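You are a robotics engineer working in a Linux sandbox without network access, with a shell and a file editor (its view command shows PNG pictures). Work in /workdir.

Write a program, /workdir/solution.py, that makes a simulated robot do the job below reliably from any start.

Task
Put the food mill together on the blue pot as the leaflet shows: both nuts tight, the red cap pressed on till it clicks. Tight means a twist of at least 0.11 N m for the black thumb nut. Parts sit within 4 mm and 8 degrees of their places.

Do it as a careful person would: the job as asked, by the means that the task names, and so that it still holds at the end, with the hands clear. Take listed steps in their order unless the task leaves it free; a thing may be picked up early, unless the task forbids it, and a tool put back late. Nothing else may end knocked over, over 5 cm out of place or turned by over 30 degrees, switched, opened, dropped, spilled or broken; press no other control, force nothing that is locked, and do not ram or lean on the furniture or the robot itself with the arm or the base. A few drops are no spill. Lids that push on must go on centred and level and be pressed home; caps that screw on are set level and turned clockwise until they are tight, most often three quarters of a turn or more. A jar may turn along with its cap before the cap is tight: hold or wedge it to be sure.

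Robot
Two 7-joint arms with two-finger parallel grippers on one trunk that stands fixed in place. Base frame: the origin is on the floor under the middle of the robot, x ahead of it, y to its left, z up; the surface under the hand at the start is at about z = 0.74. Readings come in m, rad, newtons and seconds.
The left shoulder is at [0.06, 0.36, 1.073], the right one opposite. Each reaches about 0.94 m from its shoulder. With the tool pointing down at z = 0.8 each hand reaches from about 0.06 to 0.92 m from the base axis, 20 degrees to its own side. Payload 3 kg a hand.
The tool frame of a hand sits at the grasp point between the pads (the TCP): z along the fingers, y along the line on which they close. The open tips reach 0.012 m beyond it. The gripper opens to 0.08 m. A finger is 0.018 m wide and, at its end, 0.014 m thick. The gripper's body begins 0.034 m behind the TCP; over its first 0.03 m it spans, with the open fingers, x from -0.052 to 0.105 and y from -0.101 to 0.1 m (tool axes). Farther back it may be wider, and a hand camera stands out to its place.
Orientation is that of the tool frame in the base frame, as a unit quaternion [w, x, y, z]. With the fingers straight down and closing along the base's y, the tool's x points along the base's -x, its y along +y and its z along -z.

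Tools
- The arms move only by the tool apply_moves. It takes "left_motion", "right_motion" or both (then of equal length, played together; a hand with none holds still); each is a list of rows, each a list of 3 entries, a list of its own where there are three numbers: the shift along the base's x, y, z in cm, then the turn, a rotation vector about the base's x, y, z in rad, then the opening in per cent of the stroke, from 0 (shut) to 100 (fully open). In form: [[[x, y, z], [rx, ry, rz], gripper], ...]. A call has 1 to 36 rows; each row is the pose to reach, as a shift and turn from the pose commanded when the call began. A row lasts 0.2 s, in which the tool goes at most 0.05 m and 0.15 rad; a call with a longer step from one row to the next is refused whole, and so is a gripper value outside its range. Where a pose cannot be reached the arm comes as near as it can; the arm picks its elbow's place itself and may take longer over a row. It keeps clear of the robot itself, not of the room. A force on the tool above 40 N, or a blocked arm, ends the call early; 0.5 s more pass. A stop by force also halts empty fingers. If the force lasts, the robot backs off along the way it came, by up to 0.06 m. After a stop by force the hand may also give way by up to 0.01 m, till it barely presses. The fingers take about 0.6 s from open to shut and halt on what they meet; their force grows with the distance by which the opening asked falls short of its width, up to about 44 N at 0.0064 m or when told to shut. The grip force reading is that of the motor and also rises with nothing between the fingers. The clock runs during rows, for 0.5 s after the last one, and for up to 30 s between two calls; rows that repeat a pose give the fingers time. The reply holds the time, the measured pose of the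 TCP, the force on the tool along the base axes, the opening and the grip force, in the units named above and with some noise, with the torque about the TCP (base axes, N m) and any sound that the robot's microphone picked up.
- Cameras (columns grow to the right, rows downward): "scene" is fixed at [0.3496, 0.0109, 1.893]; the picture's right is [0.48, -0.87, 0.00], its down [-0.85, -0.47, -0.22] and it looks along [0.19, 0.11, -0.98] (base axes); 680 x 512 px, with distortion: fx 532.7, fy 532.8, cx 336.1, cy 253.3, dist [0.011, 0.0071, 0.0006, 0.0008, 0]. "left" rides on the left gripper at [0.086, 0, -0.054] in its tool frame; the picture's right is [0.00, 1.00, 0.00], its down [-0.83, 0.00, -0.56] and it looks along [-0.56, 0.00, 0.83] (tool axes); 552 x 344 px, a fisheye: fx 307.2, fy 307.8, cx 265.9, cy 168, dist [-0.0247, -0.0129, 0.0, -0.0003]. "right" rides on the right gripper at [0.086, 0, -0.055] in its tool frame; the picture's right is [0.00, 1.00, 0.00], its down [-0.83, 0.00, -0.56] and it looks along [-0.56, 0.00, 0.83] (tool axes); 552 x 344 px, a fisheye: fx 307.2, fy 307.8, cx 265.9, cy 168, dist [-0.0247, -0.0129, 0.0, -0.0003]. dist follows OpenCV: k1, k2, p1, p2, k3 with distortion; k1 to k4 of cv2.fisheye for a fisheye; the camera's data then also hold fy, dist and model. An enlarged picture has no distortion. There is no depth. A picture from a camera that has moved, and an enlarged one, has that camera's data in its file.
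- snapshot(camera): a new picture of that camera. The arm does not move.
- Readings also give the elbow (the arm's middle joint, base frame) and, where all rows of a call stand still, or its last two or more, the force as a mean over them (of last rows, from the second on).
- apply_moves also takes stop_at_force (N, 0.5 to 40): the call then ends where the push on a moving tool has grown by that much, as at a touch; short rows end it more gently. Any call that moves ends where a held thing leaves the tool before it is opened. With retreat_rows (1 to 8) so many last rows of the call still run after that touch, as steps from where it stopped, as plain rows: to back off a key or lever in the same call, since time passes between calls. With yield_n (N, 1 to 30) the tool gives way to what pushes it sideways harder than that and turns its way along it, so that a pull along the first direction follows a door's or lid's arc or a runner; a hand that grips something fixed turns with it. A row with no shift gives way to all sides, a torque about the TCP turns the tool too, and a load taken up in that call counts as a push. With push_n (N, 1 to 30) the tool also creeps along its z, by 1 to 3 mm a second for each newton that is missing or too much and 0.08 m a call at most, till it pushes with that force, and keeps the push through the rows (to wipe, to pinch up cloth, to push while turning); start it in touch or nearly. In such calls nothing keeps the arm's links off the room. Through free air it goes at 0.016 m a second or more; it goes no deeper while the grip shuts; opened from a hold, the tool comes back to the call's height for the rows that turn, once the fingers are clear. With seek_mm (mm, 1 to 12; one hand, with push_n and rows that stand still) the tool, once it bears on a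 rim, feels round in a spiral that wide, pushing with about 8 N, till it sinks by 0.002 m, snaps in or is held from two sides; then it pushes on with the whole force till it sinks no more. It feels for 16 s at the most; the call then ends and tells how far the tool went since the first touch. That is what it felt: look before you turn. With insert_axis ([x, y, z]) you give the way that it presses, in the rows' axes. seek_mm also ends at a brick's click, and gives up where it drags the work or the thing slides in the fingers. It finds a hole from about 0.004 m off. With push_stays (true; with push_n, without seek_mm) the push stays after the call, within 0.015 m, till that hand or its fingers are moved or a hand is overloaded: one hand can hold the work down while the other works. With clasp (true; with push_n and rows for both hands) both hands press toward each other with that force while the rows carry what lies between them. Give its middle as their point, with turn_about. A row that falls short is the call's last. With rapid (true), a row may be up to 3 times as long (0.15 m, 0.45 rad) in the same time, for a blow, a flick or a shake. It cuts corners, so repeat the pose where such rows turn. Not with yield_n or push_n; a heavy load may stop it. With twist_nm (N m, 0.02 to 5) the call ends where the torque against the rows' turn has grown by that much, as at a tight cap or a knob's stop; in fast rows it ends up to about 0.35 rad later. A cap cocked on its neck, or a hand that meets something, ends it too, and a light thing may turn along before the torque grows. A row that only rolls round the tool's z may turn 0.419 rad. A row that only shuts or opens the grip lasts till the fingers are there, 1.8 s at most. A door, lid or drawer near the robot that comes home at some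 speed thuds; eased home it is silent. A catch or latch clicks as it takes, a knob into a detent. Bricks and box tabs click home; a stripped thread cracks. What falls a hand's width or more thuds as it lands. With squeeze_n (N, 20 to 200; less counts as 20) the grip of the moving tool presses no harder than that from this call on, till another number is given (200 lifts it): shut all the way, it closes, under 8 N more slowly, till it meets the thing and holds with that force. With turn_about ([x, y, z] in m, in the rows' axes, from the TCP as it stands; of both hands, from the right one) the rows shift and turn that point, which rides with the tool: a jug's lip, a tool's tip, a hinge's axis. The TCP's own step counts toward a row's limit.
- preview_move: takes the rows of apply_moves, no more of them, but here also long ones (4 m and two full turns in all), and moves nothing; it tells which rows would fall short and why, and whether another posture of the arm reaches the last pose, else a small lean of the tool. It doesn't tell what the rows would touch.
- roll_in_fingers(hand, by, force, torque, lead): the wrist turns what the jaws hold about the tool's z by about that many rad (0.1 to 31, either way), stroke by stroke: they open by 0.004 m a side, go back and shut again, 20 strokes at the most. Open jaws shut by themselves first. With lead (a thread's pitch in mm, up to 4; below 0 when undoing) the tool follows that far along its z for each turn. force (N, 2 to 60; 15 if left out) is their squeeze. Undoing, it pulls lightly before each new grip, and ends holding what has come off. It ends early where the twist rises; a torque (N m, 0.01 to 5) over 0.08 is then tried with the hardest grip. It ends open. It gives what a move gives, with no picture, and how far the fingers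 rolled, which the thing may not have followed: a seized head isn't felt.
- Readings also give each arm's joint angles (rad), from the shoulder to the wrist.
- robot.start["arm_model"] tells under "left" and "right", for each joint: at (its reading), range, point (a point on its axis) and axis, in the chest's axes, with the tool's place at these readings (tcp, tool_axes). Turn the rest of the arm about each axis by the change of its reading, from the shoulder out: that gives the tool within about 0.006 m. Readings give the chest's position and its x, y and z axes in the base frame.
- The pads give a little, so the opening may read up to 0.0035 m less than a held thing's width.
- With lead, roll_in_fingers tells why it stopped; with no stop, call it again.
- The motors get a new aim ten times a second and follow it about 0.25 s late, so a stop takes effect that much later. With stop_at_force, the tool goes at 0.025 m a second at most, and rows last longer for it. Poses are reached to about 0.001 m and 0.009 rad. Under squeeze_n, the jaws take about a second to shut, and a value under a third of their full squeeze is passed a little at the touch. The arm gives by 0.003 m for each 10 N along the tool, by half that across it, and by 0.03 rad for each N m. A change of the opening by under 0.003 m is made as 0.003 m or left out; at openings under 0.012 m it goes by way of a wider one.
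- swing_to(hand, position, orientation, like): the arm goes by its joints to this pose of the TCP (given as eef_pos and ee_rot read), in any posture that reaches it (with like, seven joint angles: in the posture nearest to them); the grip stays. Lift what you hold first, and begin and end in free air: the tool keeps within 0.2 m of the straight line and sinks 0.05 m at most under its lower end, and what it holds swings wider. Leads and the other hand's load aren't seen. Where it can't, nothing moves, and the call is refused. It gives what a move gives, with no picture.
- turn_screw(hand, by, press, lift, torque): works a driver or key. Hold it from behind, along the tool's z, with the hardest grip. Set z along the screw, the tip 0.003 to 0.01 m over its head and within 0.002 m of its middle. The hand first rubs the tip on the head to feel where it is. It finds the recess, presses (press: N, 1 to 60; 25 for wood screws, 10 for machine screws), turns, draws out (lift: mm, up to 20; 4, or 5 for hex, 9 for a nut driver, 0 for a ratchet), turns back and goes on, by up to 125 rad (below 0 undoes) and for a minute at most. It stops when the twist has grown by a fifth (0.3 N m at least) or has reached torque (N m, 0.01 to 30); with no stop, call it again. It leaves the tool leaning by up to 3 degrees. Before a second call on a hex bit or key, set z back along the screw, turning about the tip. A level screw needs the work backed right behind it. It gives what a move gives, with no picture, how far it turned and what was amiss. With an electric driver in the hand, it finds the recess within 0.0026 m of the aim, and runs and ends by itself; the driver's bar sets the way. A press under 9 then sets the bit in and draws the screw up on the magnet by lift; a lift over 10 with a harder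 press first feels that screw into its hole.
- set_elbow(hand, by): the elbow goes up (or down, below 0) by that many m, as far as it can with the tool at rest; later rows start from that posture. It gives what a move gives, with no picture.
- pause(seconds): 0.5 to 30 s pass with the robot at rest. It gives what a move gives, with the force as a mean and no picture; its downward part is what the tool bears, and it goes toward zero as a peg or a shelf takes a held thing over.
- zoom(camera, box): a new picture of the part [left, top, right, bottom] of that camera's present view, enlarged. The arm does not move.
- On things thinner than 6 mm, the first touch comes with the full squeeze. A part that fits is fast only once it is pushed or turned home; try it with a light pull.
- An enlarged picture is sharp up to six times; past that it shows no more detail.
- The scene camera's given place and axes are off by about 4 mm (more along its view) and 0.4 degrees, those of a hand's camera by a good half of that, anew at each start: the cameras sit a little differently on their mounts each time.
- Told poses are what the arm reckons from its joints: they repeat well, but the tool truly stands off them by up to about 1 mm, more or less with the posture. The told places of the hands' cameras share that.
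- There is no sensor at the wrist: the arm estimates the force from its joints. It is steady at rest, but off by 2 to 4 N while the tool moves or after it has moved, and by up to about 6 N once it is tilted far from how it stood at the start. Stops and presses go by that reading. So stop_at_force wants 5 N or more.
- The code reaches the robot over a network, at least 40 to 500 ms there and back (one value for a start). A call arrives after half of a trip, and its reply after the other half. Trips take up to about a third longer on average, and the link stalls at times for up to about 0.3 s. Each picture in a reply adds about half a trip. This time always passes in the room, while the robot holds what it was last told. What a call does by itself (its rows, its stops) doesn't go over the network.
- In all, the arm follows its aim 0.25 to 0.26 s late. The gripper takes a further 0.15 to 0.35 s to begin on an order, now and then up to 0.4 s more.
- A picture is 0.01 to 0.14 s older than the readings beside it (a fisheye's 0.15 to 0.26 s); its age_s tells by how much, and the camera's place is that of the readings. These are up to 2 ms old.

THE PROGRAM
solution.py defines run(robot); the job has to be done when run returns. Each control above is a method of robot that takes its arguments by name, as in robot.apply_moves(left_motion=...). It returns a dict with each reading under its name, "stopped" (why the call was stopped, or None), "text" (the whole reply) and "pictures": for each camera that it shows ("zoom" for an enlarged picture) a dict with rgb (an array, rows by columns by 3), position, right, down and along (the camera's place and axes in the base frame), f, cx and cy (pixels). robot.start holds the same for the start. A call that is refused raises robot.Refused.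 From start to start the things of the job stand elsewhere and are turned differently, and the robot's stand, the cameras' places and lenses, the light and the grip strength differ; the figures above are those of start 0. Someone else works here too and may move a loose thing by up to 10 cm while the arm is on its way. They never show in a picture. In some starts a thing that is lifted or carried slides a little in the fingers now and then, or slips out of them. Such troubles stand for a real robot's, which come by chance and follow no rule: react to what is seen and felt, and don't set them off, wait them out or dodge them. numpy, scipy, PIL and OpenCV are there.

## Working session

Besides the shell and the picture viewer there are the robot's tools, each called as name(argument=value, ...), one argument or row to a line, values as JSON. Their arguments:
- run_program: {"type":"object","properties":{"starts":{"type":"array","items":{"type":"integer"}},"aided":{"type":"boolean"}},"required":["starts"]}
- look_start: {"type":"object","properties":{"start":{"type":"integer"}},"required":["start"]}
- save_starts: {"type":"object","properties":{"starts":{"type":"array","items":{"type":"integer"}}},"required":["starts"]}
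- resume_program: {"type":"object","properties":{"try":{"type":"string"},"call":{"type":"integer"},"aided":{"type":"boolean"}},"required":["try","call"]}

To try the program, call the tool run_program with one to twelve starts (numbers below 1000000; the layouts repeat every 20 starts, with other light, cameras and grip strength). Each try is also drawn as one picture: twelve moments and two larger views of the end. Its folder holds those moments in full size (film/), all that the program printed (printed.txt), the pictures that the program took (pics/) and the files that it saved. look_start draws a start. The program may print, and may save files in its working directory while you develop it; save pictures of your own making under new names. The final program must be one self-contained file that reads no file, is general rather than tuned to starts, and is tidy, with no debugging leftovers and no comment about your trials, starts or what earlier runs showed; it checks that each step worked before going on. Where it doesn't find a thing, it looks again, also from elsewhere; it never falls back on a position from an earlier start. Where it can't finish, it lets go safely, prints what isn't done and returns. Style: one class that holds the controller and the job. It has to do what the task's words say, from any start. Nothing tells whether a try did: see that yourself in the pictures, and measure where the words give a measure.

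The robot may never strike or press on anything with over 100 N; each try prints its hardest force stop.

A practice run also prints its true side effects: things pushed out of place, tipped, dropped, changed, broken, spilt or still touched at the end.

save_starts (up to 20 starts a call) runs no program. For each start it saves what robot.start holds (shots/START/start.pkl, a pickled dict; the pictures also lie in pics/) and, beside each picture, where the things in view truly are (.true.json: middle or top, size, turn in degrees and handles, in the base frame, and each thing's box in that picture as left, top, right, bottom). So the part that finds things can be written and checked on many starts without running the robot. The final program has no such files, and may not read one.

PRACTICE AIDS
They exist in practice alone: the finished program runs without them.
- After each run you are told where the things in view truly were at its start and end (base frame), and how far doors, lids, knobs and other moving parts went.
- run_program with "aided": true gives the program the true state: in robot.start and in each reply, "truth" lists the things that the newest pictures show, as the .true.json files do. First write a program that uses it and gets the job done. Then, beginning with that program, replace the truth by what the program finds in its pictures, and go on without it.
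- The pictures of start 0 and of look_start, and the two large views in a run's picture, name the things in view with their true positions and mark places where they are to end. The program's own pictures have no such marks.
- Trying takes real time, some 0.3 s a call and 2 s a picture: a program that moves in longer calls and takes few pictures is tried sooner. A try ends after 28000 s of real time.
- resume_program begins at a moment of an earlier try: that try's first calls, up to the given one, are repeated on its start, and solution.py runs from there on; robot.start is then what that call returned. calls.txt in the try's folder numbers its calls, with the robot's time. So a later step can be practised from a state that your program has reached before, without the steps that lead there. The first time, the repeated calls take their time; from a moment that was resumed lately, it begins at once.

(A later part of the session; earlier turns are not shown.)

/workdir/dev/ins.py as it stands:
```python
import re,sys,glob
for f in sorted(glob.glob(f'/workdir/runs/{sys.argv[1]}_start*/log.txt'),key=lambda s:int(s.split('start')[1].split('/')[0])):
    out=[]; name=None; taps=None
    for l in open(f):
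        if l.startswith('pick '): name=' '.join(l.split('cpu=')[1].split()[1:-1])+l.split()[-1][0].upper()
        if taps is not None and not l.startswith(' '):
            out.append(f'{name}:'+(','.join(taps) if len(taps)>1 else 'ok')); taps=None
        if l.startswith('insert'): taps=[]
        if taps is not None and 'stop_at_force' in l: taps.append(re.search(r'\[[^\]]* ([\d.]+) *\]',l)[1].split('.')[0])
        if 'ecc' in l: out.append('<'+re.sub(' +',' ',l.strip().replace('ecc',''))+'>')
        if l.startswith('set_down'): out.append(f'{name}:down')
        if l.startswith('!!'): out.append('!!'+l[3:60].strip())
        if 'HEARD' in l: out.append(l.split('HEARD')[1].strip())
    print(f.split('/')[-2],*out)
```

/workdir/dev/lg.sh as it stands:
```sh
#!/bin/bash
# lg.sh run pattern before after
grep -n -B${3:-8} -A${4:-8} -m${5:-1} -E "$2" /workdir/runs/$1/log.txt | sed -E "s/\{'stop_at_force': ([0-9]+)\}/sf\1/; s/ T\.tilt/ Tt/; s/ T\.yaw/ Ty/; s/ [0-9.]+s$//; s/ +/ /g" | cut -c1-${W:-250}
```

run_program(
  starts=[60,61,62,63,65,66,67,70,71,72,74,77],
  aided=true,
)

```text
start 60: the program ran to its end; ended at 1046 s after 430 calls; force stops 0; side effects: none; picture: runs/030_start60/film.png
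truly, at the start (base frame, m): blue enamel pot middle [0.603, 0.143, 0.78], turned 178.0 degrees; mill hopper middle [0.636, 0.441, 0.788], turned 72.0 degrees; sieve disc middle [0.608, -0.3, 0.754], turned -3.0 degrees; mill paddle middle [0.61, 0.015, 0.786], turned -84.0 degrees; spacer sleeve middle [0.449, 0.217, 0.754], turned 34.0 degrees; cross bar middle [0.396, 0.274, 0.744], turned -88.0 degrees; mill crank middle [0.564, -0.165, 0.771], turned 103.0 degrees; black thumb nut middle [0.601, -0.408, 0.748], turned -14.0 degrees; black thumb nut middle [0.499, -0.093, 0.756], turned 73.0 degrees; red spindle cap middle [0.458, -0.013, 0.757], turned -59.0 degrees; paddle board middle [0.59, -0.142, 0.752], turned -89.0 degrees; hopper board middle [0.591, 0.406, 0.744], turned -89.0 degrees; food mill leaflet middle [0.961, 0.135, 0.873], turned -97.0 degrees
truly, at the end (base frame, m): blue enamel pot middle [0.602, 0.142, 0.78], turned 178.0 degrees; mill hopper middle [0.602, 0.142, 0.841], turned 53.0 degrees; sieve disc middle [0.602, 0.142, 0.812], turned 20.0 degrees; mill paddle middle [0.601, 0.142, 0.85], turned -127.0 degrees; spacer sleeve middle [0.6, 0.142, 0.845], turned -12.0 degrees; cross bar middle [0.601, 0.142, 0.864], turned -127.0 degrees; mill crank middle [0.576, 0.161, 0.891], turned 143.0 degrees; black thumb nut middle [0.661, 0.22, 0.876], turned 123.0 degrees; black thumb nut middle [0.542, 0.064, 0.876], turned 5.0 degrees; red spindle cap middle [0.6, 0.142, 0.891], turned -34.0 degrees
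the food mill is together
end t=1046.3 calls=430 cpu=96 real=1629

start 61: the program ran to its end; ended at 1192 s after 498 calls; force stops 0; side effects: none; picture: runs/030_start61/film.png
truly, at the start (base frame, m): blue enamel pot middle [0.645, 0.172, 0.78], turned -67.0 degrees; mill hopper middle [0.656, 0.572, 0.788], turned -85.0 degrees; sieve disc middle [0.826, -0.161, 0.757], turned 3.0 degrees; mill paddle middle [0.719, -0.028, 0.791], turned -177.0 degrees; spacer sleeve middle [0.503, 0.295, 0.754], turned 95.0 degrees; cross bar middle [0.485, 0.471, 0.752], turned -74.0 degrees; mill crank middle [0.647, -0.136, 0.771], turned 23.0 degrees; black thumb nut middle [0.529, -0.18, 0.756], turned -57.0 degrees; black thumb nut middle [0.569, -0.136, 0.756], turned -87.0 degrees; red spindle cap middle [0.744, -0.221, 0.757], turned 110.0 degrees; food mill leaflet middle [0.93, 0.269, 0.873], turned -98.0 degrees; hopper board middle [0.611, 0.568, 0.744], turned -85.0 degrees; paddle board middle [0.671, -0.116, 0.752], turned -88.0 degrees
truly, at the end (base frame, m): blue enamel pot middle [0.644, 0.172, 0.78], turned -67.0 degrees; mill hopper middle [0.645, 0.172, 0.841], turned -132.0 degrees; sieve disc middle [0.645, 0.172, 0.812], turned -36.0 degrees; mill paddle middle [0.645, 0.171, 0.851], turned -131.0 degrees; spacer sleeve middle [0.645, 0.171, 0.845], turned 102.0 degrees; cross bar middle [0.645, 0.171, 0.864], turned -132.0 degrees; mill crank middle [0.668, 0.15, 0.89], turned -41.0 degrees; black thumb nut middle [0.58, 0.099, 0.876], turned -76.0 degrees; black thumb nut middle [0.71, 0.245, 0.876], turned 176.0 degrees; red spindle cap middle [0.646, 0.17, 0.892], turned 95.0 degrees; hopper board middle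 [0.611, 0.568, 0.744], turned -85.0 degrees
disc: the disc slipped out of the fingers
sleeve: the sleeve is no longer where it was
the food mill is together
end t=1192.2 calls=498 cpu=116 real=1700

start 62: the program ran to its end; ended at 1030 s after 407 calls; force stops 0; side effects: none; picture: runs/030_start62/film.png
truly, at the start (base frame, m): blue enamel pot middle [0.562, 0.066, 0.78], turned 9.0 degrees; mill hopper middle [0.603, 0.318, 0.788], turned 90.0 degrees; sieve disc middle [0.668, -0.31, 0.757], turned 165.0 degrees; mill paddle middle [0.723, -0.007, 0.783], turned 81.0 degrees; spacer sleeve middle [0.432, 0.026, 0.754], turned 110.0 degrees; cross bar middle [0.445, 0.426, 0.752], turned 87.0 degrees; mill crank middle [0.543, -0.213, 0.771], turned -143.0 degrees; black thumb nut middle [0.537, -0.407, 0.748], turned -134.0 degrees; black thumb nut middle [0.436, -0.413, 0.748], turned 23.0 degrees; red spindle cap middle [0.511, -0.319, 0.757], turned -103.0 degrees; paddle board middle [0.58, -0.225, 0.752], turned -90.0 degrees
truly, at the end (base frame, m): blue enamel pot middle [0.562, 0.066, 0.78], turned 9.0 degrees; mill hopper middle [0.562, 0.066, 0.841], turned 57.0 degrees; sieve disc middle [0.562, 0.067, 0.812], turned -159.0 degrees; mill paddle middle [0.563, 0.066, 0.85], turned 58.0 degrees; spacer sleeve middle [0.562, 0.067, 0.845], turned -177.0 degrees; cross bar middle [0.562, 0.067, 0.864], turned 57.0 degrees; mill crank middle [0.588, 0.05, 0.891], turned -33.0 degrees; black thumb nut middle [0.615, 0.149, 0.876], turned -99.0 degrees; black thumb nut middle [0.509, -0.016, 0.876], turned 32.0 degrees; red spindle cap middle [0.563, 0.066, 0.891], turned -59.0 degrees
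the food mill is together
end t=1029.7 calls=407 cpu=88 real=1571

start 63: the program ran to its end; ended at 1002 s after 423 calls; force stops 0; side effects: none; picture: runs/030_start63/film.png
truly, at the start (base frame, m): blue enamel pot middle [0.595, 0.044, 0.78], turned 170.0 degrees; mill hopper middle [0.571, 0.424, 0.788], turned 68.0 degrees; sieve disc middle [0.684, -0.339, 0.756], turned 116.0 degrees; mill paddle middle [0.465, -0.125, 0.791], turned 115.0 degrees; spacer sleeve middle [0.795, -0.176, 0.754], turned -50.0 degrees; cross bar middle [0.4, 0.299, 0.752], turned -81.0 degrees; mill crank middle [0.506, -0.241, 0.771], turned 153.0 degrees; black thumb nut middle [0.566, -0.312, 0.756], turned -35.0 degrees; black thumb nut middle [0.391, 0.036, 0.748], turned -154.0 degrees; red spindle cap middle [0.502, -0.317, 0.757], turned -102.0 degrees; paddle board middle [0.53, -0.225, 0.752], turned -90.0 degrees; food mill leaflet middle [0.892, 0.102, 0.873], turned -81.0 degrees; hopper board middle [0.521, 0.381, 0.744], turned -85.0 degrees
truly, at the end (base frame, m): blue enamel pot middle [0.595, 0.043, 0.78], turned 171.0 degrees; mill hopper middle [0.595, 0.043, 0.841], turned 56.0 degrees; sieve disc middle [0.596, 0.044, 0.812], turned 153.0 degrees; mill paddle middle [0.595, 0.044, 0.85], turned 55.0 degrees; spacer sleeve middle [0.595, 0.044, 0.845], turned -40.0 degrees; cross bar middle [0.596, 0.043, 0.864], turned -124.0 degrees; mill crank middle [0.57, 0.061, 0.891], turned 145.0 degrees; black thumb nut middle [0.54, -0.038, 0.876], turned 14.0 degrees; black thumb nut middle [0.651, 0.124, 0.876], turned 149.0 degrees; red spindle cap middle [0.595, 0.044, 0.891], turned -72.0 degrees; hopper board middle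 [0.521, 0.381, 0.744], turned -85.0 degrees
the food mill is together
end t=1001.6 calls=423 cpu=86 real=1541

start 65: the program ran to its end; ended at 1340 s after 497 calls; force stops 0; side effects: none; picture: runs/030_start65/film.png
truly, at the start (base frame, m): blue enamel pot middle [0.673, 0.266, 0.78], turned -11.0 degrees; mill hopper middle [0.672, 0.522, 0.788], turned -95.0 degrees; sieve disc middle [0.743, -0.176, 0.757], turned -68.0 degrees; mill paddle middle [0.656, 0.082, 0.79], turned -133.0 degrees; spacer sleeve middle [0.532, 0.259, 0.754], turned 2.0 degrees; cross bar middle [0.546, 0.626, 0.752], turned -104.0 degrees; mill crank middle [0.635, -0.101, 0.771], turned 108.0 degrees; black thumb nut middle [0.458, 0.003, 0.748], turned 32.0 degrees; black thumb nut middle [0.548, 0.167, 0.748], turned -72.0 degrees; red spindle cap middle [0.788, 0.042, 0.757], turned -45.0 degrees; paddle board middle [0.661, -0.051, 0.752], turned -87.0 degrees; hopper board middle [0.628, 0.526, 0.744], turned -95.0 degrees
truly, at the end (base frame, m): blue enamel pot middle [0.674, 0.266, 0.78], turned -11.0 degrees; mill hopper middle [0.674, 0.266, 0.841], turned -120.0 degrees; sieve disc middle [0.673, 0.266, 0.812], turned -14.0 degrees; mill paddle middle [0.674, 0.266, 0.851], turned 61.0 degrees; spacer sleeve middle [0.674, 0.266, 0.845], turned -64.0 degrees; cross bar middle [0.674, 0.267, 0.864], turned -120.0 degrees; mill crank middle [0.701, 0.251, 0.891], turned -30.0 degrees; black thumb nut middle [0.625, 0.182, 0.876], turned 28.0 degrees; black thumb nut middle [0.723, 0.351, 0.876], turned -168.0 degrees; red spindle cap middle [0.674, 0.266, 0.891], turned -59.0 degrees; hopper board middle [0.628, 0.526, 0.744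], turned -95.0 degrees
cap: the cap is no longer where it was
the food mill is together
end t=1340.3 calls=497 cpu=108 real=1789

start 66: the program ran to its end; ended at 1259 s after 508 calls; force stops 0; side effects: none; picture: runs/030_start66/film.png
truly, at the start (base frame, m): blue enamel pot middle [0.565, 0.161, 0.78], turned -27.0 degrees; mill hopper middle [0.53, 0.447, 0.788], turned -115.0 degrees; sieve disc middle [0.607, -0.229, 0.757], turned 152.0 degrees; mill paddle middle [0.56, -0.06, 0.794], turned -90.0 degrees; spacer sleeve middle [0.327, 0.142, 0.754], turned -40.0 degrees; cross bar middle [0.344, 0.496, 0.752], turned 100.0 degrees; mill crank middle [0.439, -0.111, 0.771], turned -175.0 degrees; black thumb nut middle [0.308, -0.198, 0.752], turned -87.0 degrees; black thumb nut middle [0.653, -0.058, 0.748], turned 29.0 degrees; red spindle cap middle [0.569, -0.334, 0.749], turned 51.0 degrees; paddle board middle [0.48, -0.125, 0.752], turned -90.0 degrees; hopper board middle [0.478, 0.473, 0.744], turned -92.0 degrees; food mill leaflet middle [0.832, 0.17, 0.873], turned -76.0 degrees; fresh pasta sheet middle [0.955, -0.19, 0.768], its own corners [[0.889, -0.094, 0.766], [0.889, -0.284, 0.766], [1.019, -0.281, 0.767], [1.019, -0.097, 0.767]], 100% lying open; pasta board middle [0.955, -0.19, 0.754], turned -90.0 degrees
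truly, at the end (base frame, m): blue enamel pot middle [0.565, 0.159, 0.78], turned -27.0 degrees; mill hopper middle [0.565, 0.159, 0.841], turned -127.0 degrees; sieve disc middle [0.565, 0.159, 0.812], turned -178.0 degrees; mill paddle middle [0.565, 0.158, 0.851], turned -127.0 degrees; spacer sleeve middle [0.565, 0.159, 0.845], turned -57.0 degrees; cross bar middle [0.565, 0.158, 0.864], turned 53.0 degrees; mill crank middle [0.591, 0.14, 0.89], turned -37.0 degrees; black thumb nut middle [0.506, 0.081, 0.876], turned -55.0 degrees; black thumb nut middle [0.624, 0.238, 0.876], turned 21.0 degrees; red spindle cap middle [0.567, 0.158, 0.893], turned 96.0 degrees; hopper board middle [0.478, 0.473, 0.744], turned -92.0 degrees
nut 2: the nut 2 is no longer where it was
the food mill is together
end t=1259.1 calls=508 cpu=125 real=1837

start 67: the program ran to its end; ended at 1164 s after 464 calls; force stops 0; side effects: none; picture: runs/030_start67/film.png
truly, at the start (base frame, m): blue enamel pot middle [0.524, 0.163, 0.78], turned 64.0 degrees; mill hopper middle [0.525, 0.434, 0.788], turned 69.0 degrees; sieve disc middle [0.557, -0.228, 0.757], turned -144.0 degrees; mill paddle middle [0.351, -0.3, 0.782], turned 69.0 degrees; spacer sleeve middle [0.369, -0.194, 0.762], turned 149.0 degrees; cross bar middle [0.335, 0.246, 0.749], turned -85.0 degrees; mill crank middle [0.479, -0.117, 0.771], turned 155.0 degrees; black thumb nut middle [0.387, 0.098, 0.748], turned -86.0 degrees; black thumb nut middle [0.525, -0.007, 0.756], turned -63.0 degrees; red spindle cap middle [0.305, -0.083, 0.757], turned -132.0 degrees; food mill leaflet middle [0.856, 0.19, 0.873], turned -84.0 degrees; paddle board middle [0.453, -0.129, 0.752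], turned -88.0 degrees; hopper board middle [0.468, 0.466, 0.744], turned -87.0 degrees
truly, at the end (base frame, m): blue enamel pot middle [0.524, 0.163, 0.78], turned 64.0 degrees; mill hopper middle [0.524, 0.164, 0.841], turned 47.0 degrees; sieve disc middle [0.525, 0.164, 0.812], turned -118.0 degrees; mill paddle middle [0.524, 0.164, 0.85], turned 47.0 degrees; spacer sleeve middle [0.524, 0.164, 0.845], turned 153.0 degrees; cross bar middle [0.525, 0.164, 0.864], turned -133.0 degrees; mill crank middle [0.502, 0.185, 0.891], turned 137.0 degrees; black thumb nut middle [0.457, 0.092, 0.876], turned 166.0 degrees; red spindle cap middle [0.524, 0.164, 0.891], turned -132.0 degrees; hopper board middle [0.468, 0.466, 0.744], turned -87.0 degrees
bar: the bar slipped out of the fingers
the food mill is together
end t=1164.2 calls=464 cpu=99 real=1727

start 70: the program ran to its end; ended at 1092 s after 410 calls; force stops 0; side effects: none; picture: runs/030_start70/film.png
truly, at the start (base frame, m): blue enamel pot middle [0.602, 0.101, 0.78], turned -39.0 degrees; mill hopper middle [0.585, 0.418, 0.788], turned -94.0 degrees; sieve disc middle [0.6, -0.284, 0.757], turned 92.0 degrees; mill paddle middle [0.582, -0.062, 0.79], turned -93.0 degrees; spacer sleeve middle [0.459, 0.082, 0.754], turned 77.0 degrees; cross bar middle [0.419, 0.393, 0.752], turned 84.0 degrees; mill crank middle [0.505, -0.214, 0.771], turned -90.0 degrees; black thumb nut middle [0.434, 0.019, 0.748], turned 160.0 degrees; black thumb nut middle [0.406, 0.11, 0.748], turned 87.0 degrees; red spindle cap middle [0.463, -0.293, 0.757], turned 148.0 degrees; paddle board middle [0.53, -0.175, 0.752], turned -90.0 degrees; food mill leaflet middle [0.893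, 0.119, 0.873], turned -98.0 degrees; hopper board middle [0.54, 0.421, 0.744], turned -94.0 degrees
truly, at the end (base frame, m): blue enamel pot middle [0.602, 0.101, 0.78], turned -39.0 degrees; mill hopper middle [0.602, 0.101, 0.841], turned -120.0 degrees; sieve disc middle [0.602, 0.101, 0.812], turned 152.0 degrees; mill paddle middle [0.603, 0.101, 0.85], turned -120.0 degrees; spacer sleeve middle [0.603, 0.1, 0.845], turned 148.0 degrees; cross bar middle [0.602, 0.101, 0.864], turned 60.0 degrees; mill crank middle [0.629, 0.085, 0.891], turned -30.0 degrees; black thumb nut middle [0.553, 0.016, 0.876], turned 165.0 degrees; black thumb nut middle [0.651, 0.185, 0.876], turned 1.0 degrees; red spindle cap middle [0.603, 0.1, 0.891], turned 178.0 degrees; hopper board middle [0.54, 0.421, 0.744], turned -94.0 degrees
the food mill is together
end t=1091.6 calls=410 cpu=91 real=1668

start 71: the program ran to its end; ended at 495 s after 270 calls; force stops 0; side effects: none; picture: runs/030_start71/film.png
truly, at the start (base frame, m): blue enamel pot middle [0.749, 0.263, 0.78], turned -141.0 degrees; mill hopper middle [0.699, 0.545, 0.788], turned -89.0 degrees; sieve disc middle [0.79, -0.263, 0.754], turned -26.0 degrees; mill paddle middle [0.811, 0.051, 0.787], turned -60.0 degrees; spacer sleeve middle [0.702, 0.119, 0.754], turned -56.0 degrees; cross bar middle [0.557, 0.517, 0.752], turned 82.0 degrees; mill crank middle [0.704, -0.098, 0.771], turned 93.0 degrees; black thumb nut middle [0.587, 0.06, 0.752], turned 179.0 degrees; black thumb nut middle [0.534, 0.142, 0.748], turned 46.0 degrees; red spindle cap middle [0.616, -0.21, 0.757], turned -157.0 degrees; paddle board middle [0.714, -0.098, 0.752], turned -93.0 degrees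; hopper board middle [0.654, 0.544, 0.744], turned -89.0 degrees
truly, at the end (base frame, m): blue enamel pot middle [0.749, 0.263, 0.78], turned -141.0 degrees; mill hopper middle [0.749, 0.263, 0.841], turned -113.0 degrees; sieve disc middle [0.748, 0.262, 0.812], turned 19.0 degrees; mill paddle middle [0.849, 0.116, 0.782], turned -36.0 degrees; spacer sleeve middle [0.702, 0.119, 0.754], turned -56.0 degrees; cross bar middle [0.557, 0.517, 0.752], turned 82.0 degrees; mill crank middle [0.704, -0.098, 0.771], turned 93.0 degrees; black thumb nut middle [0.587, 0.06, 0.752], turned 179.0 degrees; black thumb nut middle [0.534, 0.142, 0.748], turned 46.0 degrees; red spindle cap middle [0.616, -0.21, 0.757], turned -157.0 degrees; hopper board middle [0.654, 0.544, 0.744], turned -89.0 degrees
paddle: the paddle slipped out of the fingers
paddle: the paddle slipped out of the fingers
paddle: no hand can take the paddle
paddle: no hand can take the paddle
paddle: no hand can take the paddle
paddle: no hand can take the paddle
paddle: no hand can take the paddle
paddle: no hand can take the paddle
not done: paddle, sleeve, bar, nut 1, nut 2, crank, cap
end t=494.9 calls=270 cpu=73 real=664

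start 72: the program ran to its end; ended at 1313 s after 485 calls; force stops 0; side effects: none; picture: runs/030_start72/film.png
truly, at the start (base frame, m): blue enamel pot middle [0.575, 0.253, 0.78], turned 17.0 degrees; mill hopper middle [0.632, 0.483, 0.788], turned -3.0 degrees; sieve disc middle [0.459, -0.105, 0.757], turned 155.0 degrees; mill paddle middle [0.685, 0.094, 0.784], turned 86.0 degrees; spacer sleeve middle [0.776, -0.183, 0.754], turned -178.0 degrees; cross bar middle [0.487, 0.644, 0.752], turned -103.0 degrees; mill crank middle [0.565, -0.028, 0.771], turned -115.0 degrees; black thumb nut middle [0.433, 0.148, 0.748], turned -50.0 degrees; black thumb nut middle [0.733, 0.158, 0.748], turned -16.0 degrees; red spindle cap middle [0.446, -0.292, 0.749], turned 155.0 degrees; paddle board middle [0.58, -0.075, 0.752], turned -90.0 degrees; hopper board middle [0.584, 0.528, 0.744], turned -101.0 degrees; food mill leaflet middle [0.904, 0.282, 0.873], turned -80.0 degrees
truly, at the end (base frame, m): blue enamel pot middle [0.574, 0.252, 0.78], turned 17.0 degrees; mill hopper middle [0.574, 0.252, 0.841], turned -88.0 degrees; sieve disc middle [0.575, 0.252, 0.812], turned -166.0 degrees; mill paddle middle [0.575, 0.252, 0.85], turned -87.0 degrees; spacer sleeve middle [0.576, 0.252, 0.845], turned -144.0 degrees; cross bar middle [0.575, 0.252, 0.864], turned 92.0 degrees; mill crank middle [0.606, 0.253, 0.891], turned 3.0 degrees; black thumb nut middle [0.572, 0.35, 0.876], turned -148.0 degrees; black thumb nut middle [0.577, 0.154, 0.876], turned -29.0 degrees; red spindle cap middle [0.576, 0.252, 0.891], turned 168.0 degrees; hopper board middle [0.584, 0.528, 0.744], turned -101.0 degrees
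sleeve: the sleeve is no longer where it was
cap: the cap is no longer where it was
the food mill is together
end t=1312.4 calls=485 cpu=98 real=1846

start 74: the program ran to its end; ended at 1046 s after 425 calls; force stops 0; side effects: none; picture: runs/030_start74/film.png
truly, at the start (base frame, m): blue enamel pot middle [0.584, 0.187, 0.78], turned 166.0 degrees; mill hopper middle [0.575, 0.472, 0.788], turned 33.0 degrees; sieve disc middle [0.673, -0.085, 0.757], turned -120.0 degrees; mill paddle middle [0.354, -0.172, 0.787], turned 30.0 degrees; spacer sleeve middle [0.811, -0.04, 0.754], turned -35.0 degrees; cross bar middle [0.381, 0.493, 0.751], turned -76.0 degrees; mill crank middle [0.484, -0.091, 0.771], turned -70.0 degrees; black thumb nut middle [0.452, 0.3, 0.748], turned 119.0 degrees; black thumb nut middle [0.358, 0.132, 0.748], turned 24.0 degrees; red spindle cap middle [0.456, -0.191, 0.757], turned 93.0 degrees; paddle board middle [0.53, -0.075, 0.752], turned -90.0 degrees
truly, at the end (base frame, m): blue enamel pot middle [0.584, 0.187, 0.78], turned 166.0 degrees; mill hopper middle [0.585, 0.186, 0.841], turned 53.0 degrees; sieve disc middle [0.584, 0.185, 0.812], turned -101.0 degrees; mill paddle middle [0.585, 0.185, 0.851], turned 53.0 degrees; spacer sleeve middle [0.585, 0.185, 0.845], turned 9.0 degrees; cross bar middle [0.585, 0.186, 0.864], turned -127.0 degrees; mill crank middle [0.61, 0.167, 0.891], turned -37.0 degrees; black thumb nut middle [0.644, 0.265, 0.876], turned 74.0 degrees; black thumb nut middle [0.527, 0.108, 0.876], turned 1.0 degrees; red spindle cap middle [0.586, 0.185, 0.891], turned 138.0 degrees; hopper board middle [0.536, 0.507, 0.744], turned -89.0 degrees
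the food mill is together
end t=1046.3 calls=425 cpu=88 real=1619

start 77: the program ran to its end; ended at 1143 s after 458 calls; force stops 0; side effects: none; picture: runs/030_start77/film.png
truly, at the start (base frame, m): blue enamel pot middle [0.663, 0.104, 0.78], turned -107.0 degrees; mill hopper middle [0.666, 0.42, 0.788], turned -82.0 degrees; sieve disc middle [0.759, -0.317, 0.756], turned 102.0 degrees; mill paddle middle [0.665, -0.103, 0.791], turned 25.0 degrees; spacer sleeve middle [0.532, -0.284, 0.762], turned 100.0 degrees; cross bar middle [0.502, 0.438, 0.752], turned -90.0 degrees; mill crank middle [0.586, -0.218, 0.771], turned -76.0 degrees; black thumb nut middle [0.516, 0.169, 0.748], turned 16.0 degrees; black thumb nut middle [0.519, 0.114, 0.748], turned 134.0 degrees; red spindle cap middle [0.602, -0.301, 0.757], turned -179.0 degrees; hopper board middle [0.61, 0.408, 0.744], turned -95.0 degrees; paddle board middle [0.63, -0.175, 0.752], turned -90.0 degrees
truly, at the end (base frame, m): blue enamel pot middle [0.663, 0.104, 0.78], turned -107.0 degrees; mill hopper middle [0.662, 0.103, 0.841], turned -113.0 degrees; sieve disc middle [0.662, 0.104, 0.812], turned 162.0 degrees; mill paddle middle [0.663, 0.103, 0.851], turned 67.0 degrees; spacer sleeve middle [0.663, 0.103, 0.845], turned 161.0 degrees; cross bar middle [0.662, 0.103, 0.864], turned -114.0 degrees; mill crank middle [0.691, 0.091, 0.891], turned -23.0 degrees; black thumb nut middle [0.701, 0.193, 0.876], turned -22.0 degrees; black thumb nut middle [0.623, 0.014, 0.876], turned 32.0 degrees; red spindle cap middle [0.663, 0.103, 0.891], turned -139.0 degrees
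cap: the cap is no longer where it was
the food mill is together
end t=1142.8 calls=458 cpu=112 real=1742
```

View /workdir/runs/030_start71/film.png

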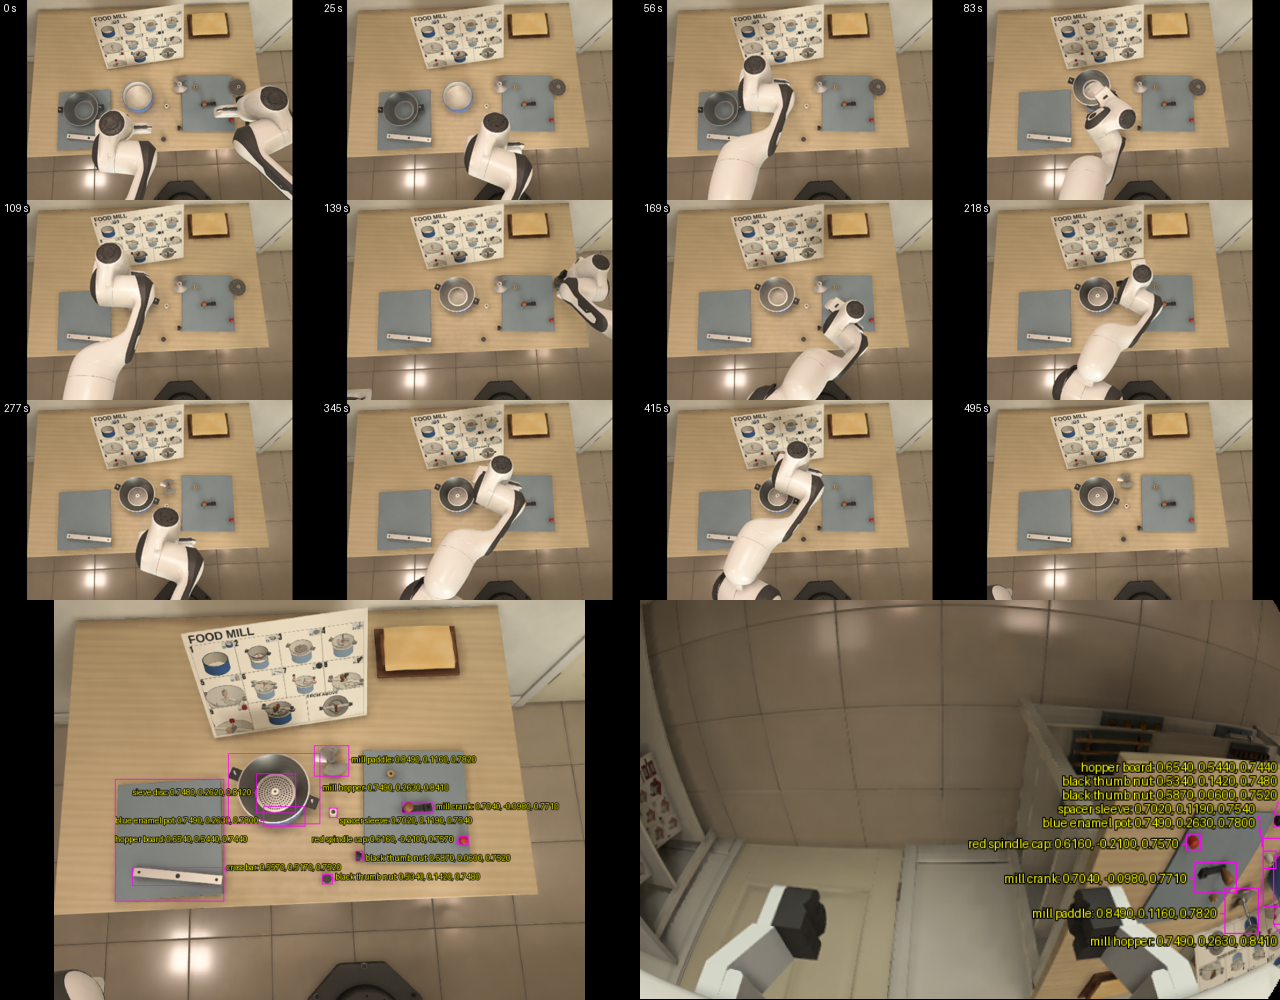

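```bash
cd /workdir && python3 dev/ins.py 030; W=220 dev/lg.sh 030_start71 "^install.*paddle" 0 90 | head -130; cat dev/t20.py
```

```text
030_start60 hopperL:ok discR:ok paddleR:down < [0.1 0.5]> paddleR:ok < drag [0.2 1. ]> sleeveL:908,896,861 < drag [0. 0.8]> < after [0. 0.]> < [-1.1 -0.7]> barR:ok nut 1R:ok nut 2L:ok crankR:ok capL:ok 'snap' !!the food mill is together !!end t=1046.3 calls=430 cpu=96 real=1629
030_start61 hopperL:ok !!disc: the disc slipped out of the fingers discR:down discL:ok < [0.6 0.3]> paddleL:ok < drag [1.1 0.2]> !!sleeve: the sleeve is no longer where it was sleeveL:ok < drag [0.6 0.5]> < after [0. 0.]> < [-0.3 -0.1]> barL:ok nut 1L:ok nut 2R:ok crankL:ok capR:ok 'snap' !!the food mill is together !!end t=1192.2 calls=498 cpu=116 real=1700
030_start62 hopperL:ok discR:ok < [0.2 0.3]> paddleR:ok < drag [0.1 0.1]> sleeveR:ok < after [ 0.1 -0.3]> < [0.2 0.2]> barL:ok nut 1R:ok nut 2R:ok crankL:ok capR:ok 'snap' !!the food mill is together !!end t=1029.7 calls=407 cpu=88 real=1571
030_start63 hopperL:ok discR:ok < [0.3 0.2]> paddleR:ok < drag [ 0.6 -0.1]> sleeveR:896,860 < drag [-0.3 0.4]> < after [0. 0.]> < [-0.1 -0. ]> barR:ok nut 1L:ok nut 2R:ok crankR:ok capR:ok 'snap' !!the food mill is together !!end t=1001.6 calls=423 cpu=86 real=1541
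030_start65 hopperL:ok discR:down discL:ok < [ 0.5 -0.7]> paddleL:ok < drag [-0.1 -0.1]> sleeveL:ok < drag [ 0.4 -0.6]> < after [0. 0.]> < [-0.7 0.2]> barL:ok nut 1L:ok nut 2L:ok crankR:down crankL:ok !!cap: the cap is no longer where it was capL:ok 'snap' !!the food mill is together !!end t=1340.3 calls=497 cpu=108 real=1789
030_start66 hopperL:854,851 discR:ok < [ 0.6 -0.4]> paddleR:ok < drag [ 0.7 -0.6]> sleeveR:ok < drag [ 0.8 -0.1]> < after [0. 0.]> < [-0.3 -0.4]> barL:ok nut 1L:ok nut 2R:down nut 2R:down !!nut 2: the nut 2 is no longer where it was nut 2R:ok crankL:ok capR:ok 'snap' !!the food mill is together !!end t=1259.1 calls=508 cpu=125 real=1837
030_start67 hopperL:ok discR:ok < [-0.1 0.2]> paddleR:ok < drag [0.1 0.1]> sleeveR:ok < drag [0.8 0.5]> < after [0. 0.]> !!bar: the bar slipped out of the fingers < after [-0.2 0.1]> < [ 0.2 -0.2]> barL:883,883,883,883,874 nut 1R:ok nut 2L:ok crankR:ok capR:ok 'snap' !!the food mill is together !!end t=1164.2 calls=464 cpu=99 real=1727
030_start70 hopperL:ok discR:ok < [ 0.1 -0. ]> paddleR:ok < drag [0.2 0. ]> sleeveR:ok < after [-0.1 -0.2]> < [-0.1 0.2]> barL:895,884,875 nut 1L:ok nut 2R:ok crankL:ok capR:ok 'snap' !!the food mill is together !!end t=1091.6 calls=410 cpu=91 real=1668
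030_start71 hopperL:ok discR:down discL:ok 'thud' !!paddle: the paddle slipped out of the fingers paddleL:down !!paddle: the paddle slipped out of the fingers !!paddle: no hand can take the paddle !!paddle: no hand can take the paddle !!paddle: no hand can take the paddle !!paddle: no hand can take the paddle !!paddle: no hand can take the paddle !!paddle: no hand can take the paddle !!not done: paddle, sleeve, bar, nut 1, nut 2, crank, cap !!end t=494.9 calls=270 cpu=73 real=664
030_start72 hopperL:ok discL:ok < [0.7 0.2]> paddleL:ok < drag [ 0.9 -0.1]> !!sleeve: the sleeve is no longer where it was sleeveR:ok < after [0.3 0.2]> < [0.4 0.4]> barL:ok nut 1L:ok nut 2L:ok crankL:ok !!cap: the cap is no longer where it was capR:ok 'snap' !!the food mill is together !!end t=1312.4 calls=485 cpu=98 real=1846
030_start74 hopperL:ok discR:ok < [0. 0.1]> paddleL:ok < drag [0.1 0.5]> sleeveR:896,861 < drag [-1. -0.2]> < after [0. 0.]> < [0.1 0.5]> barL:ok nut 1L:ok nut 2L:ok crankL:ok capL:ok 'snap' !!the food mill is together !!end t=1046.3 calls=425 cpu=88 real=1619
030_start77 hopperL:ok discR:ok < [0. 1.1]> paddleR:ok < drag [0.8 1.5]> sleeveR:ok < after [ 0.1 -0.1]> < [ 0.4 -0.1]> barL:882,872 nut 1L:ok nut 2L:ok crankL:ok !!cap: the cap is no longer where it was capR:ok 'snap' !!the food mill is together !!end t=1142.8 calls=458 cpu=112 real=1742
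59:install #110 t=205.9 cpu=28 paddle J [[0.15, 0.564, 0.049], [-0.075, -0.527, -0.609]]
60- fit31 #114 paddle q=0.90 at [818.9 39.1 747. ] moved [0.9 1.1 1. ] tilt 19.0 yaw 120.1 err [ 0.1 -0.2 0.6] Tt 19 Ty -60.0
61- fit32 #114 paddle q=0.89 at [819.1 38.9 746.4] moved [1.1 0.9 0.4] tilt 19.0 yaw 120.7 err [ 0.3 -0.4 0. ] Tt 19 Ty -60.0
62-plan_fitting #114 t=211.8 cpu=30 paddle
63- -> left pitch/yaw at pick [-3.8 -9.7 0. ] -85 goal 67
64-pick #114 t=211.8 cpu=30 paddle left
65- fit33 #116 paddle q=0.89 at [819.1 39.6 746.5] moved [ 0.3 0.5 -0.5] tilt 19.0 yaw 120.2 err [0.2 0.2 0.1] Tt 19 Ty -60.0
66- #118 t=222.7 l [808. 52. 801.1] w 0.0255 F [1.1, -0.8, 0.4] M [0.07, 0.23, -0.12] sf8 
67-line_up #120 t=226.1 cpu=31 1.166 J [[0.22, 0.995, 0.267], [-0.077, -0.527, -0.609]]
68- #121 t=227.8 l [790.7 113.4 923.4] w 0.0 F [-0.9, -1.9, 2.0] M [0.3, -0.1, -0.07] heard: thud | STOP stopped in row 5 (left hand): the held thing left the tool; the commanded pose i | HEARD 'thud'
69-!! paddle: the paddle slipped out of the fingers
70-recover #121 t=227.8 cpu=31
71-find_mill #122 t=229.1 cpu=31
72- fit34 #126 hopper q=0.98 at [749.4 261.9 799.6] moved [ 0.7 -0.7 -0.4] tilt 0.5 yaw 66.7 err [ 0.4 -0.7 -0.9] Tt 0 Ty -113.0
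73-install #126 t=236.3 cpu=32 paddle J [[0.124, 0.487, 0.084], [-0.077, -0.527, -0.609]]
74- fit35 #130 paddle q=0.09 at [816.2 37.1 744.3] moved [-2.9 -2.4 -2.2] tilt 21.3 yaw 105.5 err [ -3.5 -51.7 2.4] Tt 12 Ty -48.0
75- fit36 #130 paddle q=0.14 at [792.5 41.2 735.8] moved [-26.6 1.7 -10.6] tilt 19.0 yaw 132.0 err [-10.9 -51.6 -5.5] Tt 12 Ty -48.0
76- fit37 #134 paddle q=0.09 at [819.5 42.8 742.3] moved [ 0.4 3.3 -4.2] tilt 19.3 yaw 133.1 err [ 0.3 -47.4 0.9] Tt 12 Ty -48.0
77- fit38 #134 paddle q=0.19 at [811.9 36.1 742.6] moved [-7.2 -3.5 -3.8] tilt 27.9 yaw 131.0 err [ -2.9 -46.9 -1.4] Tt 12 Ty -48.0
78-survey #134 t=250.4 cpu=34 0.03
79- {'pot': [750.0, 262.0, 740.0], 'hopper': [749.0, 262.0, 800.0], 'disc': [749.0, 262.0, 803.0], 'leaflet': [946.0, 218.0, 740.0], 'bar': [556.0, 514.0, 748.0], 'crank': [704.0, -128.0, 748.0], 'cap': [616.0, -210.0, 7
80- fit39 #170 paddle q=0.93 at [804.1 104.8 741. ] moved [ 0.1 0.8 -1. ] tilt 11.9 yaw 132.4 err [-0.4 -0.7 1. ] Tt 12 Ty -48.0
81- fit40 #170 paddle q=0.94 at [804.1 104.8 741. ] moved [ 0.1 0.8 -1. ] tilt 11.9 yaw 132.5 err [-0.3 -0.7 1. ] Tt 12 Ty -48.0
82-plan_fitting #170 t=309.7 cpu=44 paddle
83-plan_transfer #170 t=309.7 cpu=45 paddle
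84- -> left pitch/yaw at pick [ 36.2 -26.6 0. ] -141 goal (array([680. , 480. , 746.2]), 12)
85-pick #170 t=309.7 cpu=45 paddle left
86- fit41 #173 paddle q=0.98 at [804.8 105.6 740.2] moved [ 0.7 0.8 -0.8] tilt 12.2 yaw 132.8 err [ 0.5 -0.1 0.2] Tt 12 Ty -48.0
87- #175 t=323.3 l [814.4 101. 794.2] w 0.0255 F [-0.7, -1.4, 2.1] M [0.02, 0.16, -0.04] sf8 
88-set_down #177 t=327.0 cpu=46
89- #178 t=328.8 l [785.6 108.8 951. ] w 0.0 F [-2.2, -2.3, 0.6] M [0.03, 0.11, -0.09] STOP stopped in row 5 (left hand): the held thing left the tool; the commanded pose i
90-!! paddle: the paddle slipped out of the fingers
91-recover #178 t=328.8 cpu=46
92-find_mill #179 t=330.1 cpu=46
93- fit42 #184 hopper q=0.99 at [749.1 262.1 799.8] moved [-0.3 0.2 0.2] tilt 0.3 yaw 66.8 err [ 0. -0.7 -0.7] Tt 0 Ty -113.0
94-install #184 t=338.9 cpu=47 paddle J [[-0.016, 0.504, 0.267], [0.007, -0.555, -0.682]]
95- fit43 #188 paddle q=0.15 at [803.6 108.7 738.7] moved [-1.2 3.1 -1.5] tilt 12.8 yaw 117.5 err [-35.9 -7.6 -1.4] Tt 12 Ty -36.0
96- fit44 #188 paddle q=0.20 at [806.2 97.8 736.1] moved [ 1.4 -7.8 -4. ] tilt 18.1 yaw 121.2 err [-32.6 -9.6 -5. ] Tt 12 Ty -36.0
97- fit45 #192 paddle q=0.08 at [804.7 108.7 735.9] moved [-0.2 3.1 -4.3] tilt 15.3 yaw 118.6 err [-33.4 -10.3 -4.7] Tt 12 Ty -36.0
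98- fit46 #192 paddle q=0.12 at [791.5 94.7 753.9] moved [-13.3 -10.9 13.8] tilt 34.3 yaw 131.3 err [-33.4 -24.2 7.5] Tt 12 Ty -36.0
99-survey #192 t=353.6 cpu=50 0.03
100- #207 t=381.2 r [ 360.1 -629.5 1060. ] w 0.0801 F [-0.5, 1.1, 0.3] M [0.02, -0.02, 0.15] {'hand': 'right', 'position': [0.36, -0.63, 1.06], 'orientation': [0.0, 0.0, 1.0, 0.0], 'like': [-0.73, -0.5, 0.0, 2.5, 0.0, 1.
101- {'pot': [749.0, 262.0, 740.0], 'hopper': [749.0, 262.0, 800.0], 'disc': [749.0, 262.0, 803.0], 'leaflet': [946.0, 218.0, 740.0], 'bar': [556.0, 514.0, 748.0], 'crank': [704.0, -128.0, 748.0], 'cap': [616.0, -210.0, 
102- fit47 #229 paddle q=0.97 at [839.9 116.4 740.3] moved [ 1.9 2.4 -1.7] tilt 11.9 yaw 144.5 err [-0.3 -0.2 0.4] Tt 12 Ty -36.0
103-plan_fitting #229 t=418.0 cpu=60 paddle
104-plan_transfer #229 t=418.0 cpu=60 paddle
105-!! paddle: no hand can take the paddle
106-recover #229 t=418.0 cpu=61
107-find_mill #229 t=418.0 cpu=61
108- fit48 #233 hopper q=0.99 at [749.2 261.8 799.7] moved [ 0.1 -0.4 -0.1] tilt 0.3 yaw 67.0 err [ 0. -1. -0.8] Tt 0 Ty -113.0
109-install #233 t=425.4 cpu=61 paddle J [[-0.297, 0.578, 0.644], [-0.606, -0.429, -0.122]]
110- fit49 #237 paddle q=0.97 at [839.4 116.7 740.1] moved [-0.4 0.3 -0.3] tilt 12.0 yaw 144.7 err [-0.7 0. 0.1] Tt 12 Ty -36.0
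111-plan_fitting #237 t=431.8 cpu=62 paddle
112-plan_transfer #237 t=431.8 cpu=62 paddle
113-!! paddle: no hand can take the paddle
114-recover #237 t=431.8 cpu=63
115-find_mill #237 t=431.8 cpu=63
116- fit50 #241 hopper q=0.99 at [749.2 261.9 799.8] moved [-0. 0.2 0.1] tilt 0.3 yaw 66.8 err [ 0.1 -0.8 -0.7] Tt 0 Ty -113.0
117-install #241 t=439.4 cpu=64 paddle J [[-0.304, 0.576, 0.651], [-0.606, -0.429, -0.122]]
118- fit51 #245 paddle q=0.92 at [840. 116.5 739.1] moved [ 0.6 -0.1 -0.9] tilt 11.9 yaw 144.3 err [-0.2 -0.1 -0.8] Tt 12 Ty -36.0
119- fit52 #245 paddle q=0.92 at [840. 116.5 739.1] moved [ 0.6 -0.2 -0.9] tilt 11.9 yaw 144.3 err [-0.2 -0.1 -0.8] Tt 12 Ty -36.0
120-plan_fitting #245 t=445.7 cpu=65 paddle
121-plan_transfer #245 t=445.7 cpu=65 paddle
122-!! paddle: no hand can take the paddle
123-recover #245 t=445.7 cpu=66
124-find_mill #245 t=445.7 cpu=66
125- fit53 #249 hopper q=0.99 at [749.1 262.1 799.6] moved [-0.1 0.2 -0.2] tilt 0.5 yaw 66.7 err [-0. -0.6 -0.9] Tt 0 Ty -113.0
126-install #249 t=453.9 cpu=67 paddle J [[-0.302, 0.578, 0.653], [-0.606, -0.429, -0.122]]
127- fit54 #253 paddle q=0.96 at [839.8 116.8 740.1] moved [-0.2 0.2 1. ] tilt 11.9 yaw 144.6 err [-0.3 0.1 0.2] Tt 12 Ty -36.0
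128-plan_fitting #253 t=460.4 cpu=67 paddle
129-plan_transfer #253 t=460.4 cpu=68 paddle
130-!! paddle: no hand can take the paddle
131-recover #253 t=460.4 cpu=68
132-find_mill #253 t=460.4 cpu=68
133- fit55 #257 hopper q=0.93 at [749.1 262.1 799.7] moved [0. 0. 0.2] tilt 0.3 yaw 66.8 err [ 0.1 -0.7 -0.8] Tt 0 Ty -113.0
134-install #257 t=467.7 cpu=69 paddle J [[-0.305, 0.578, 0.656], [-0.604, -0.431, -0.124]]
135- fit56 #261 paddle q=0.92 at [839.7 116.4 739.4] moved [-0.2 -0.4 -0.7] tilt 11.7 yaw 144.4 err [-0.6 -0.2 -0.5] Tt 12 Ty -36.0
136- fit57 #261 paddle q=0.92 at [839.6 116.4 739.4] moved [-0.2 -0.3 -0.7] tilt 11.7 yaw 144.4 err [-0.6 -0.2 -0.5] Tt 12 Ty -36.0
137-plan_fitting #261 t=474.0 cpu=70 paddle
138-plan_transfer #261 t=474.0 cpu=71 paddle
139-!! paddle: no hand can take the paddle
140-recover #261 t=474.0 cpu=71
141-find_mill #261 t=474.0 cpu=71
142- fit58 #265 hopper q=0.95 at [749. 262.6 800. ] moved [-0.1 0.4 0.3] tilt 0.1 yaw 66.8 err [-0. -0.5 -0.5] Tt 0 Ty -113.0
143-install #265 t=482.2 cpu=72 paddle J [[-0.316, 0.578, 0.667], [-0.604, -0.429, -0.124]]
144- fit59 #269 paddle q=0.96 at [840.1 116.5 739.7] moved [0.4 0. 0.3] tilt 11.9 yaw 144.6 err [-0.1 -0.2 -0.2] Tt 12 Ty -36.0
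145-plan_fitting #269 t=488.6 cpu=73 paddle
146-plan_transfer #269 t=488.6 cpu=73 paddle
147-!! paddle: no hand can take the paddle
148-!! not done: paddle, sleeve, bar, nut 1, nut 2, crank, cap
149-!! end t=494.9 calls=270 cpu=73 real=664
import sys,pickle,glob,time; sys.path.insert(0,'/workdir')
sys.path.insert(0,"/workdir/dev"); from lib import *
np.set_printoptions(precision=3,suppress=True,linewidth=200)
def st(p):
    m=FoodMill.__new__(FoodMill); vars(m).update(pickle.load(open(p,'rb'))); vars(m).setdefault('tried',{'left':[],'right':[]}); return m
def show(m,name):
    t=time.time(); r=m.plan_fitting(name)
    kind='fit'
    if not r:
        kind='transfer'
        try: r=m.plan_transfer(name)
        except RuntimeError as e: print(name,e); return
    l,y=tool_angles(r[0],m.at[name]@r[1])
    print(name,kind,r[0],'lean',np.degrees(l).round(),'yaw',round(np.degrees(y)),'pitch',round(180-tilt_of(r[1])/DEG), round(np.degrees(r[2])) if kind=='fit' else (r[2][:3,3],round(tilt_of(r[2])/DEG)),f'{time.time()-t:.1f}s')
```

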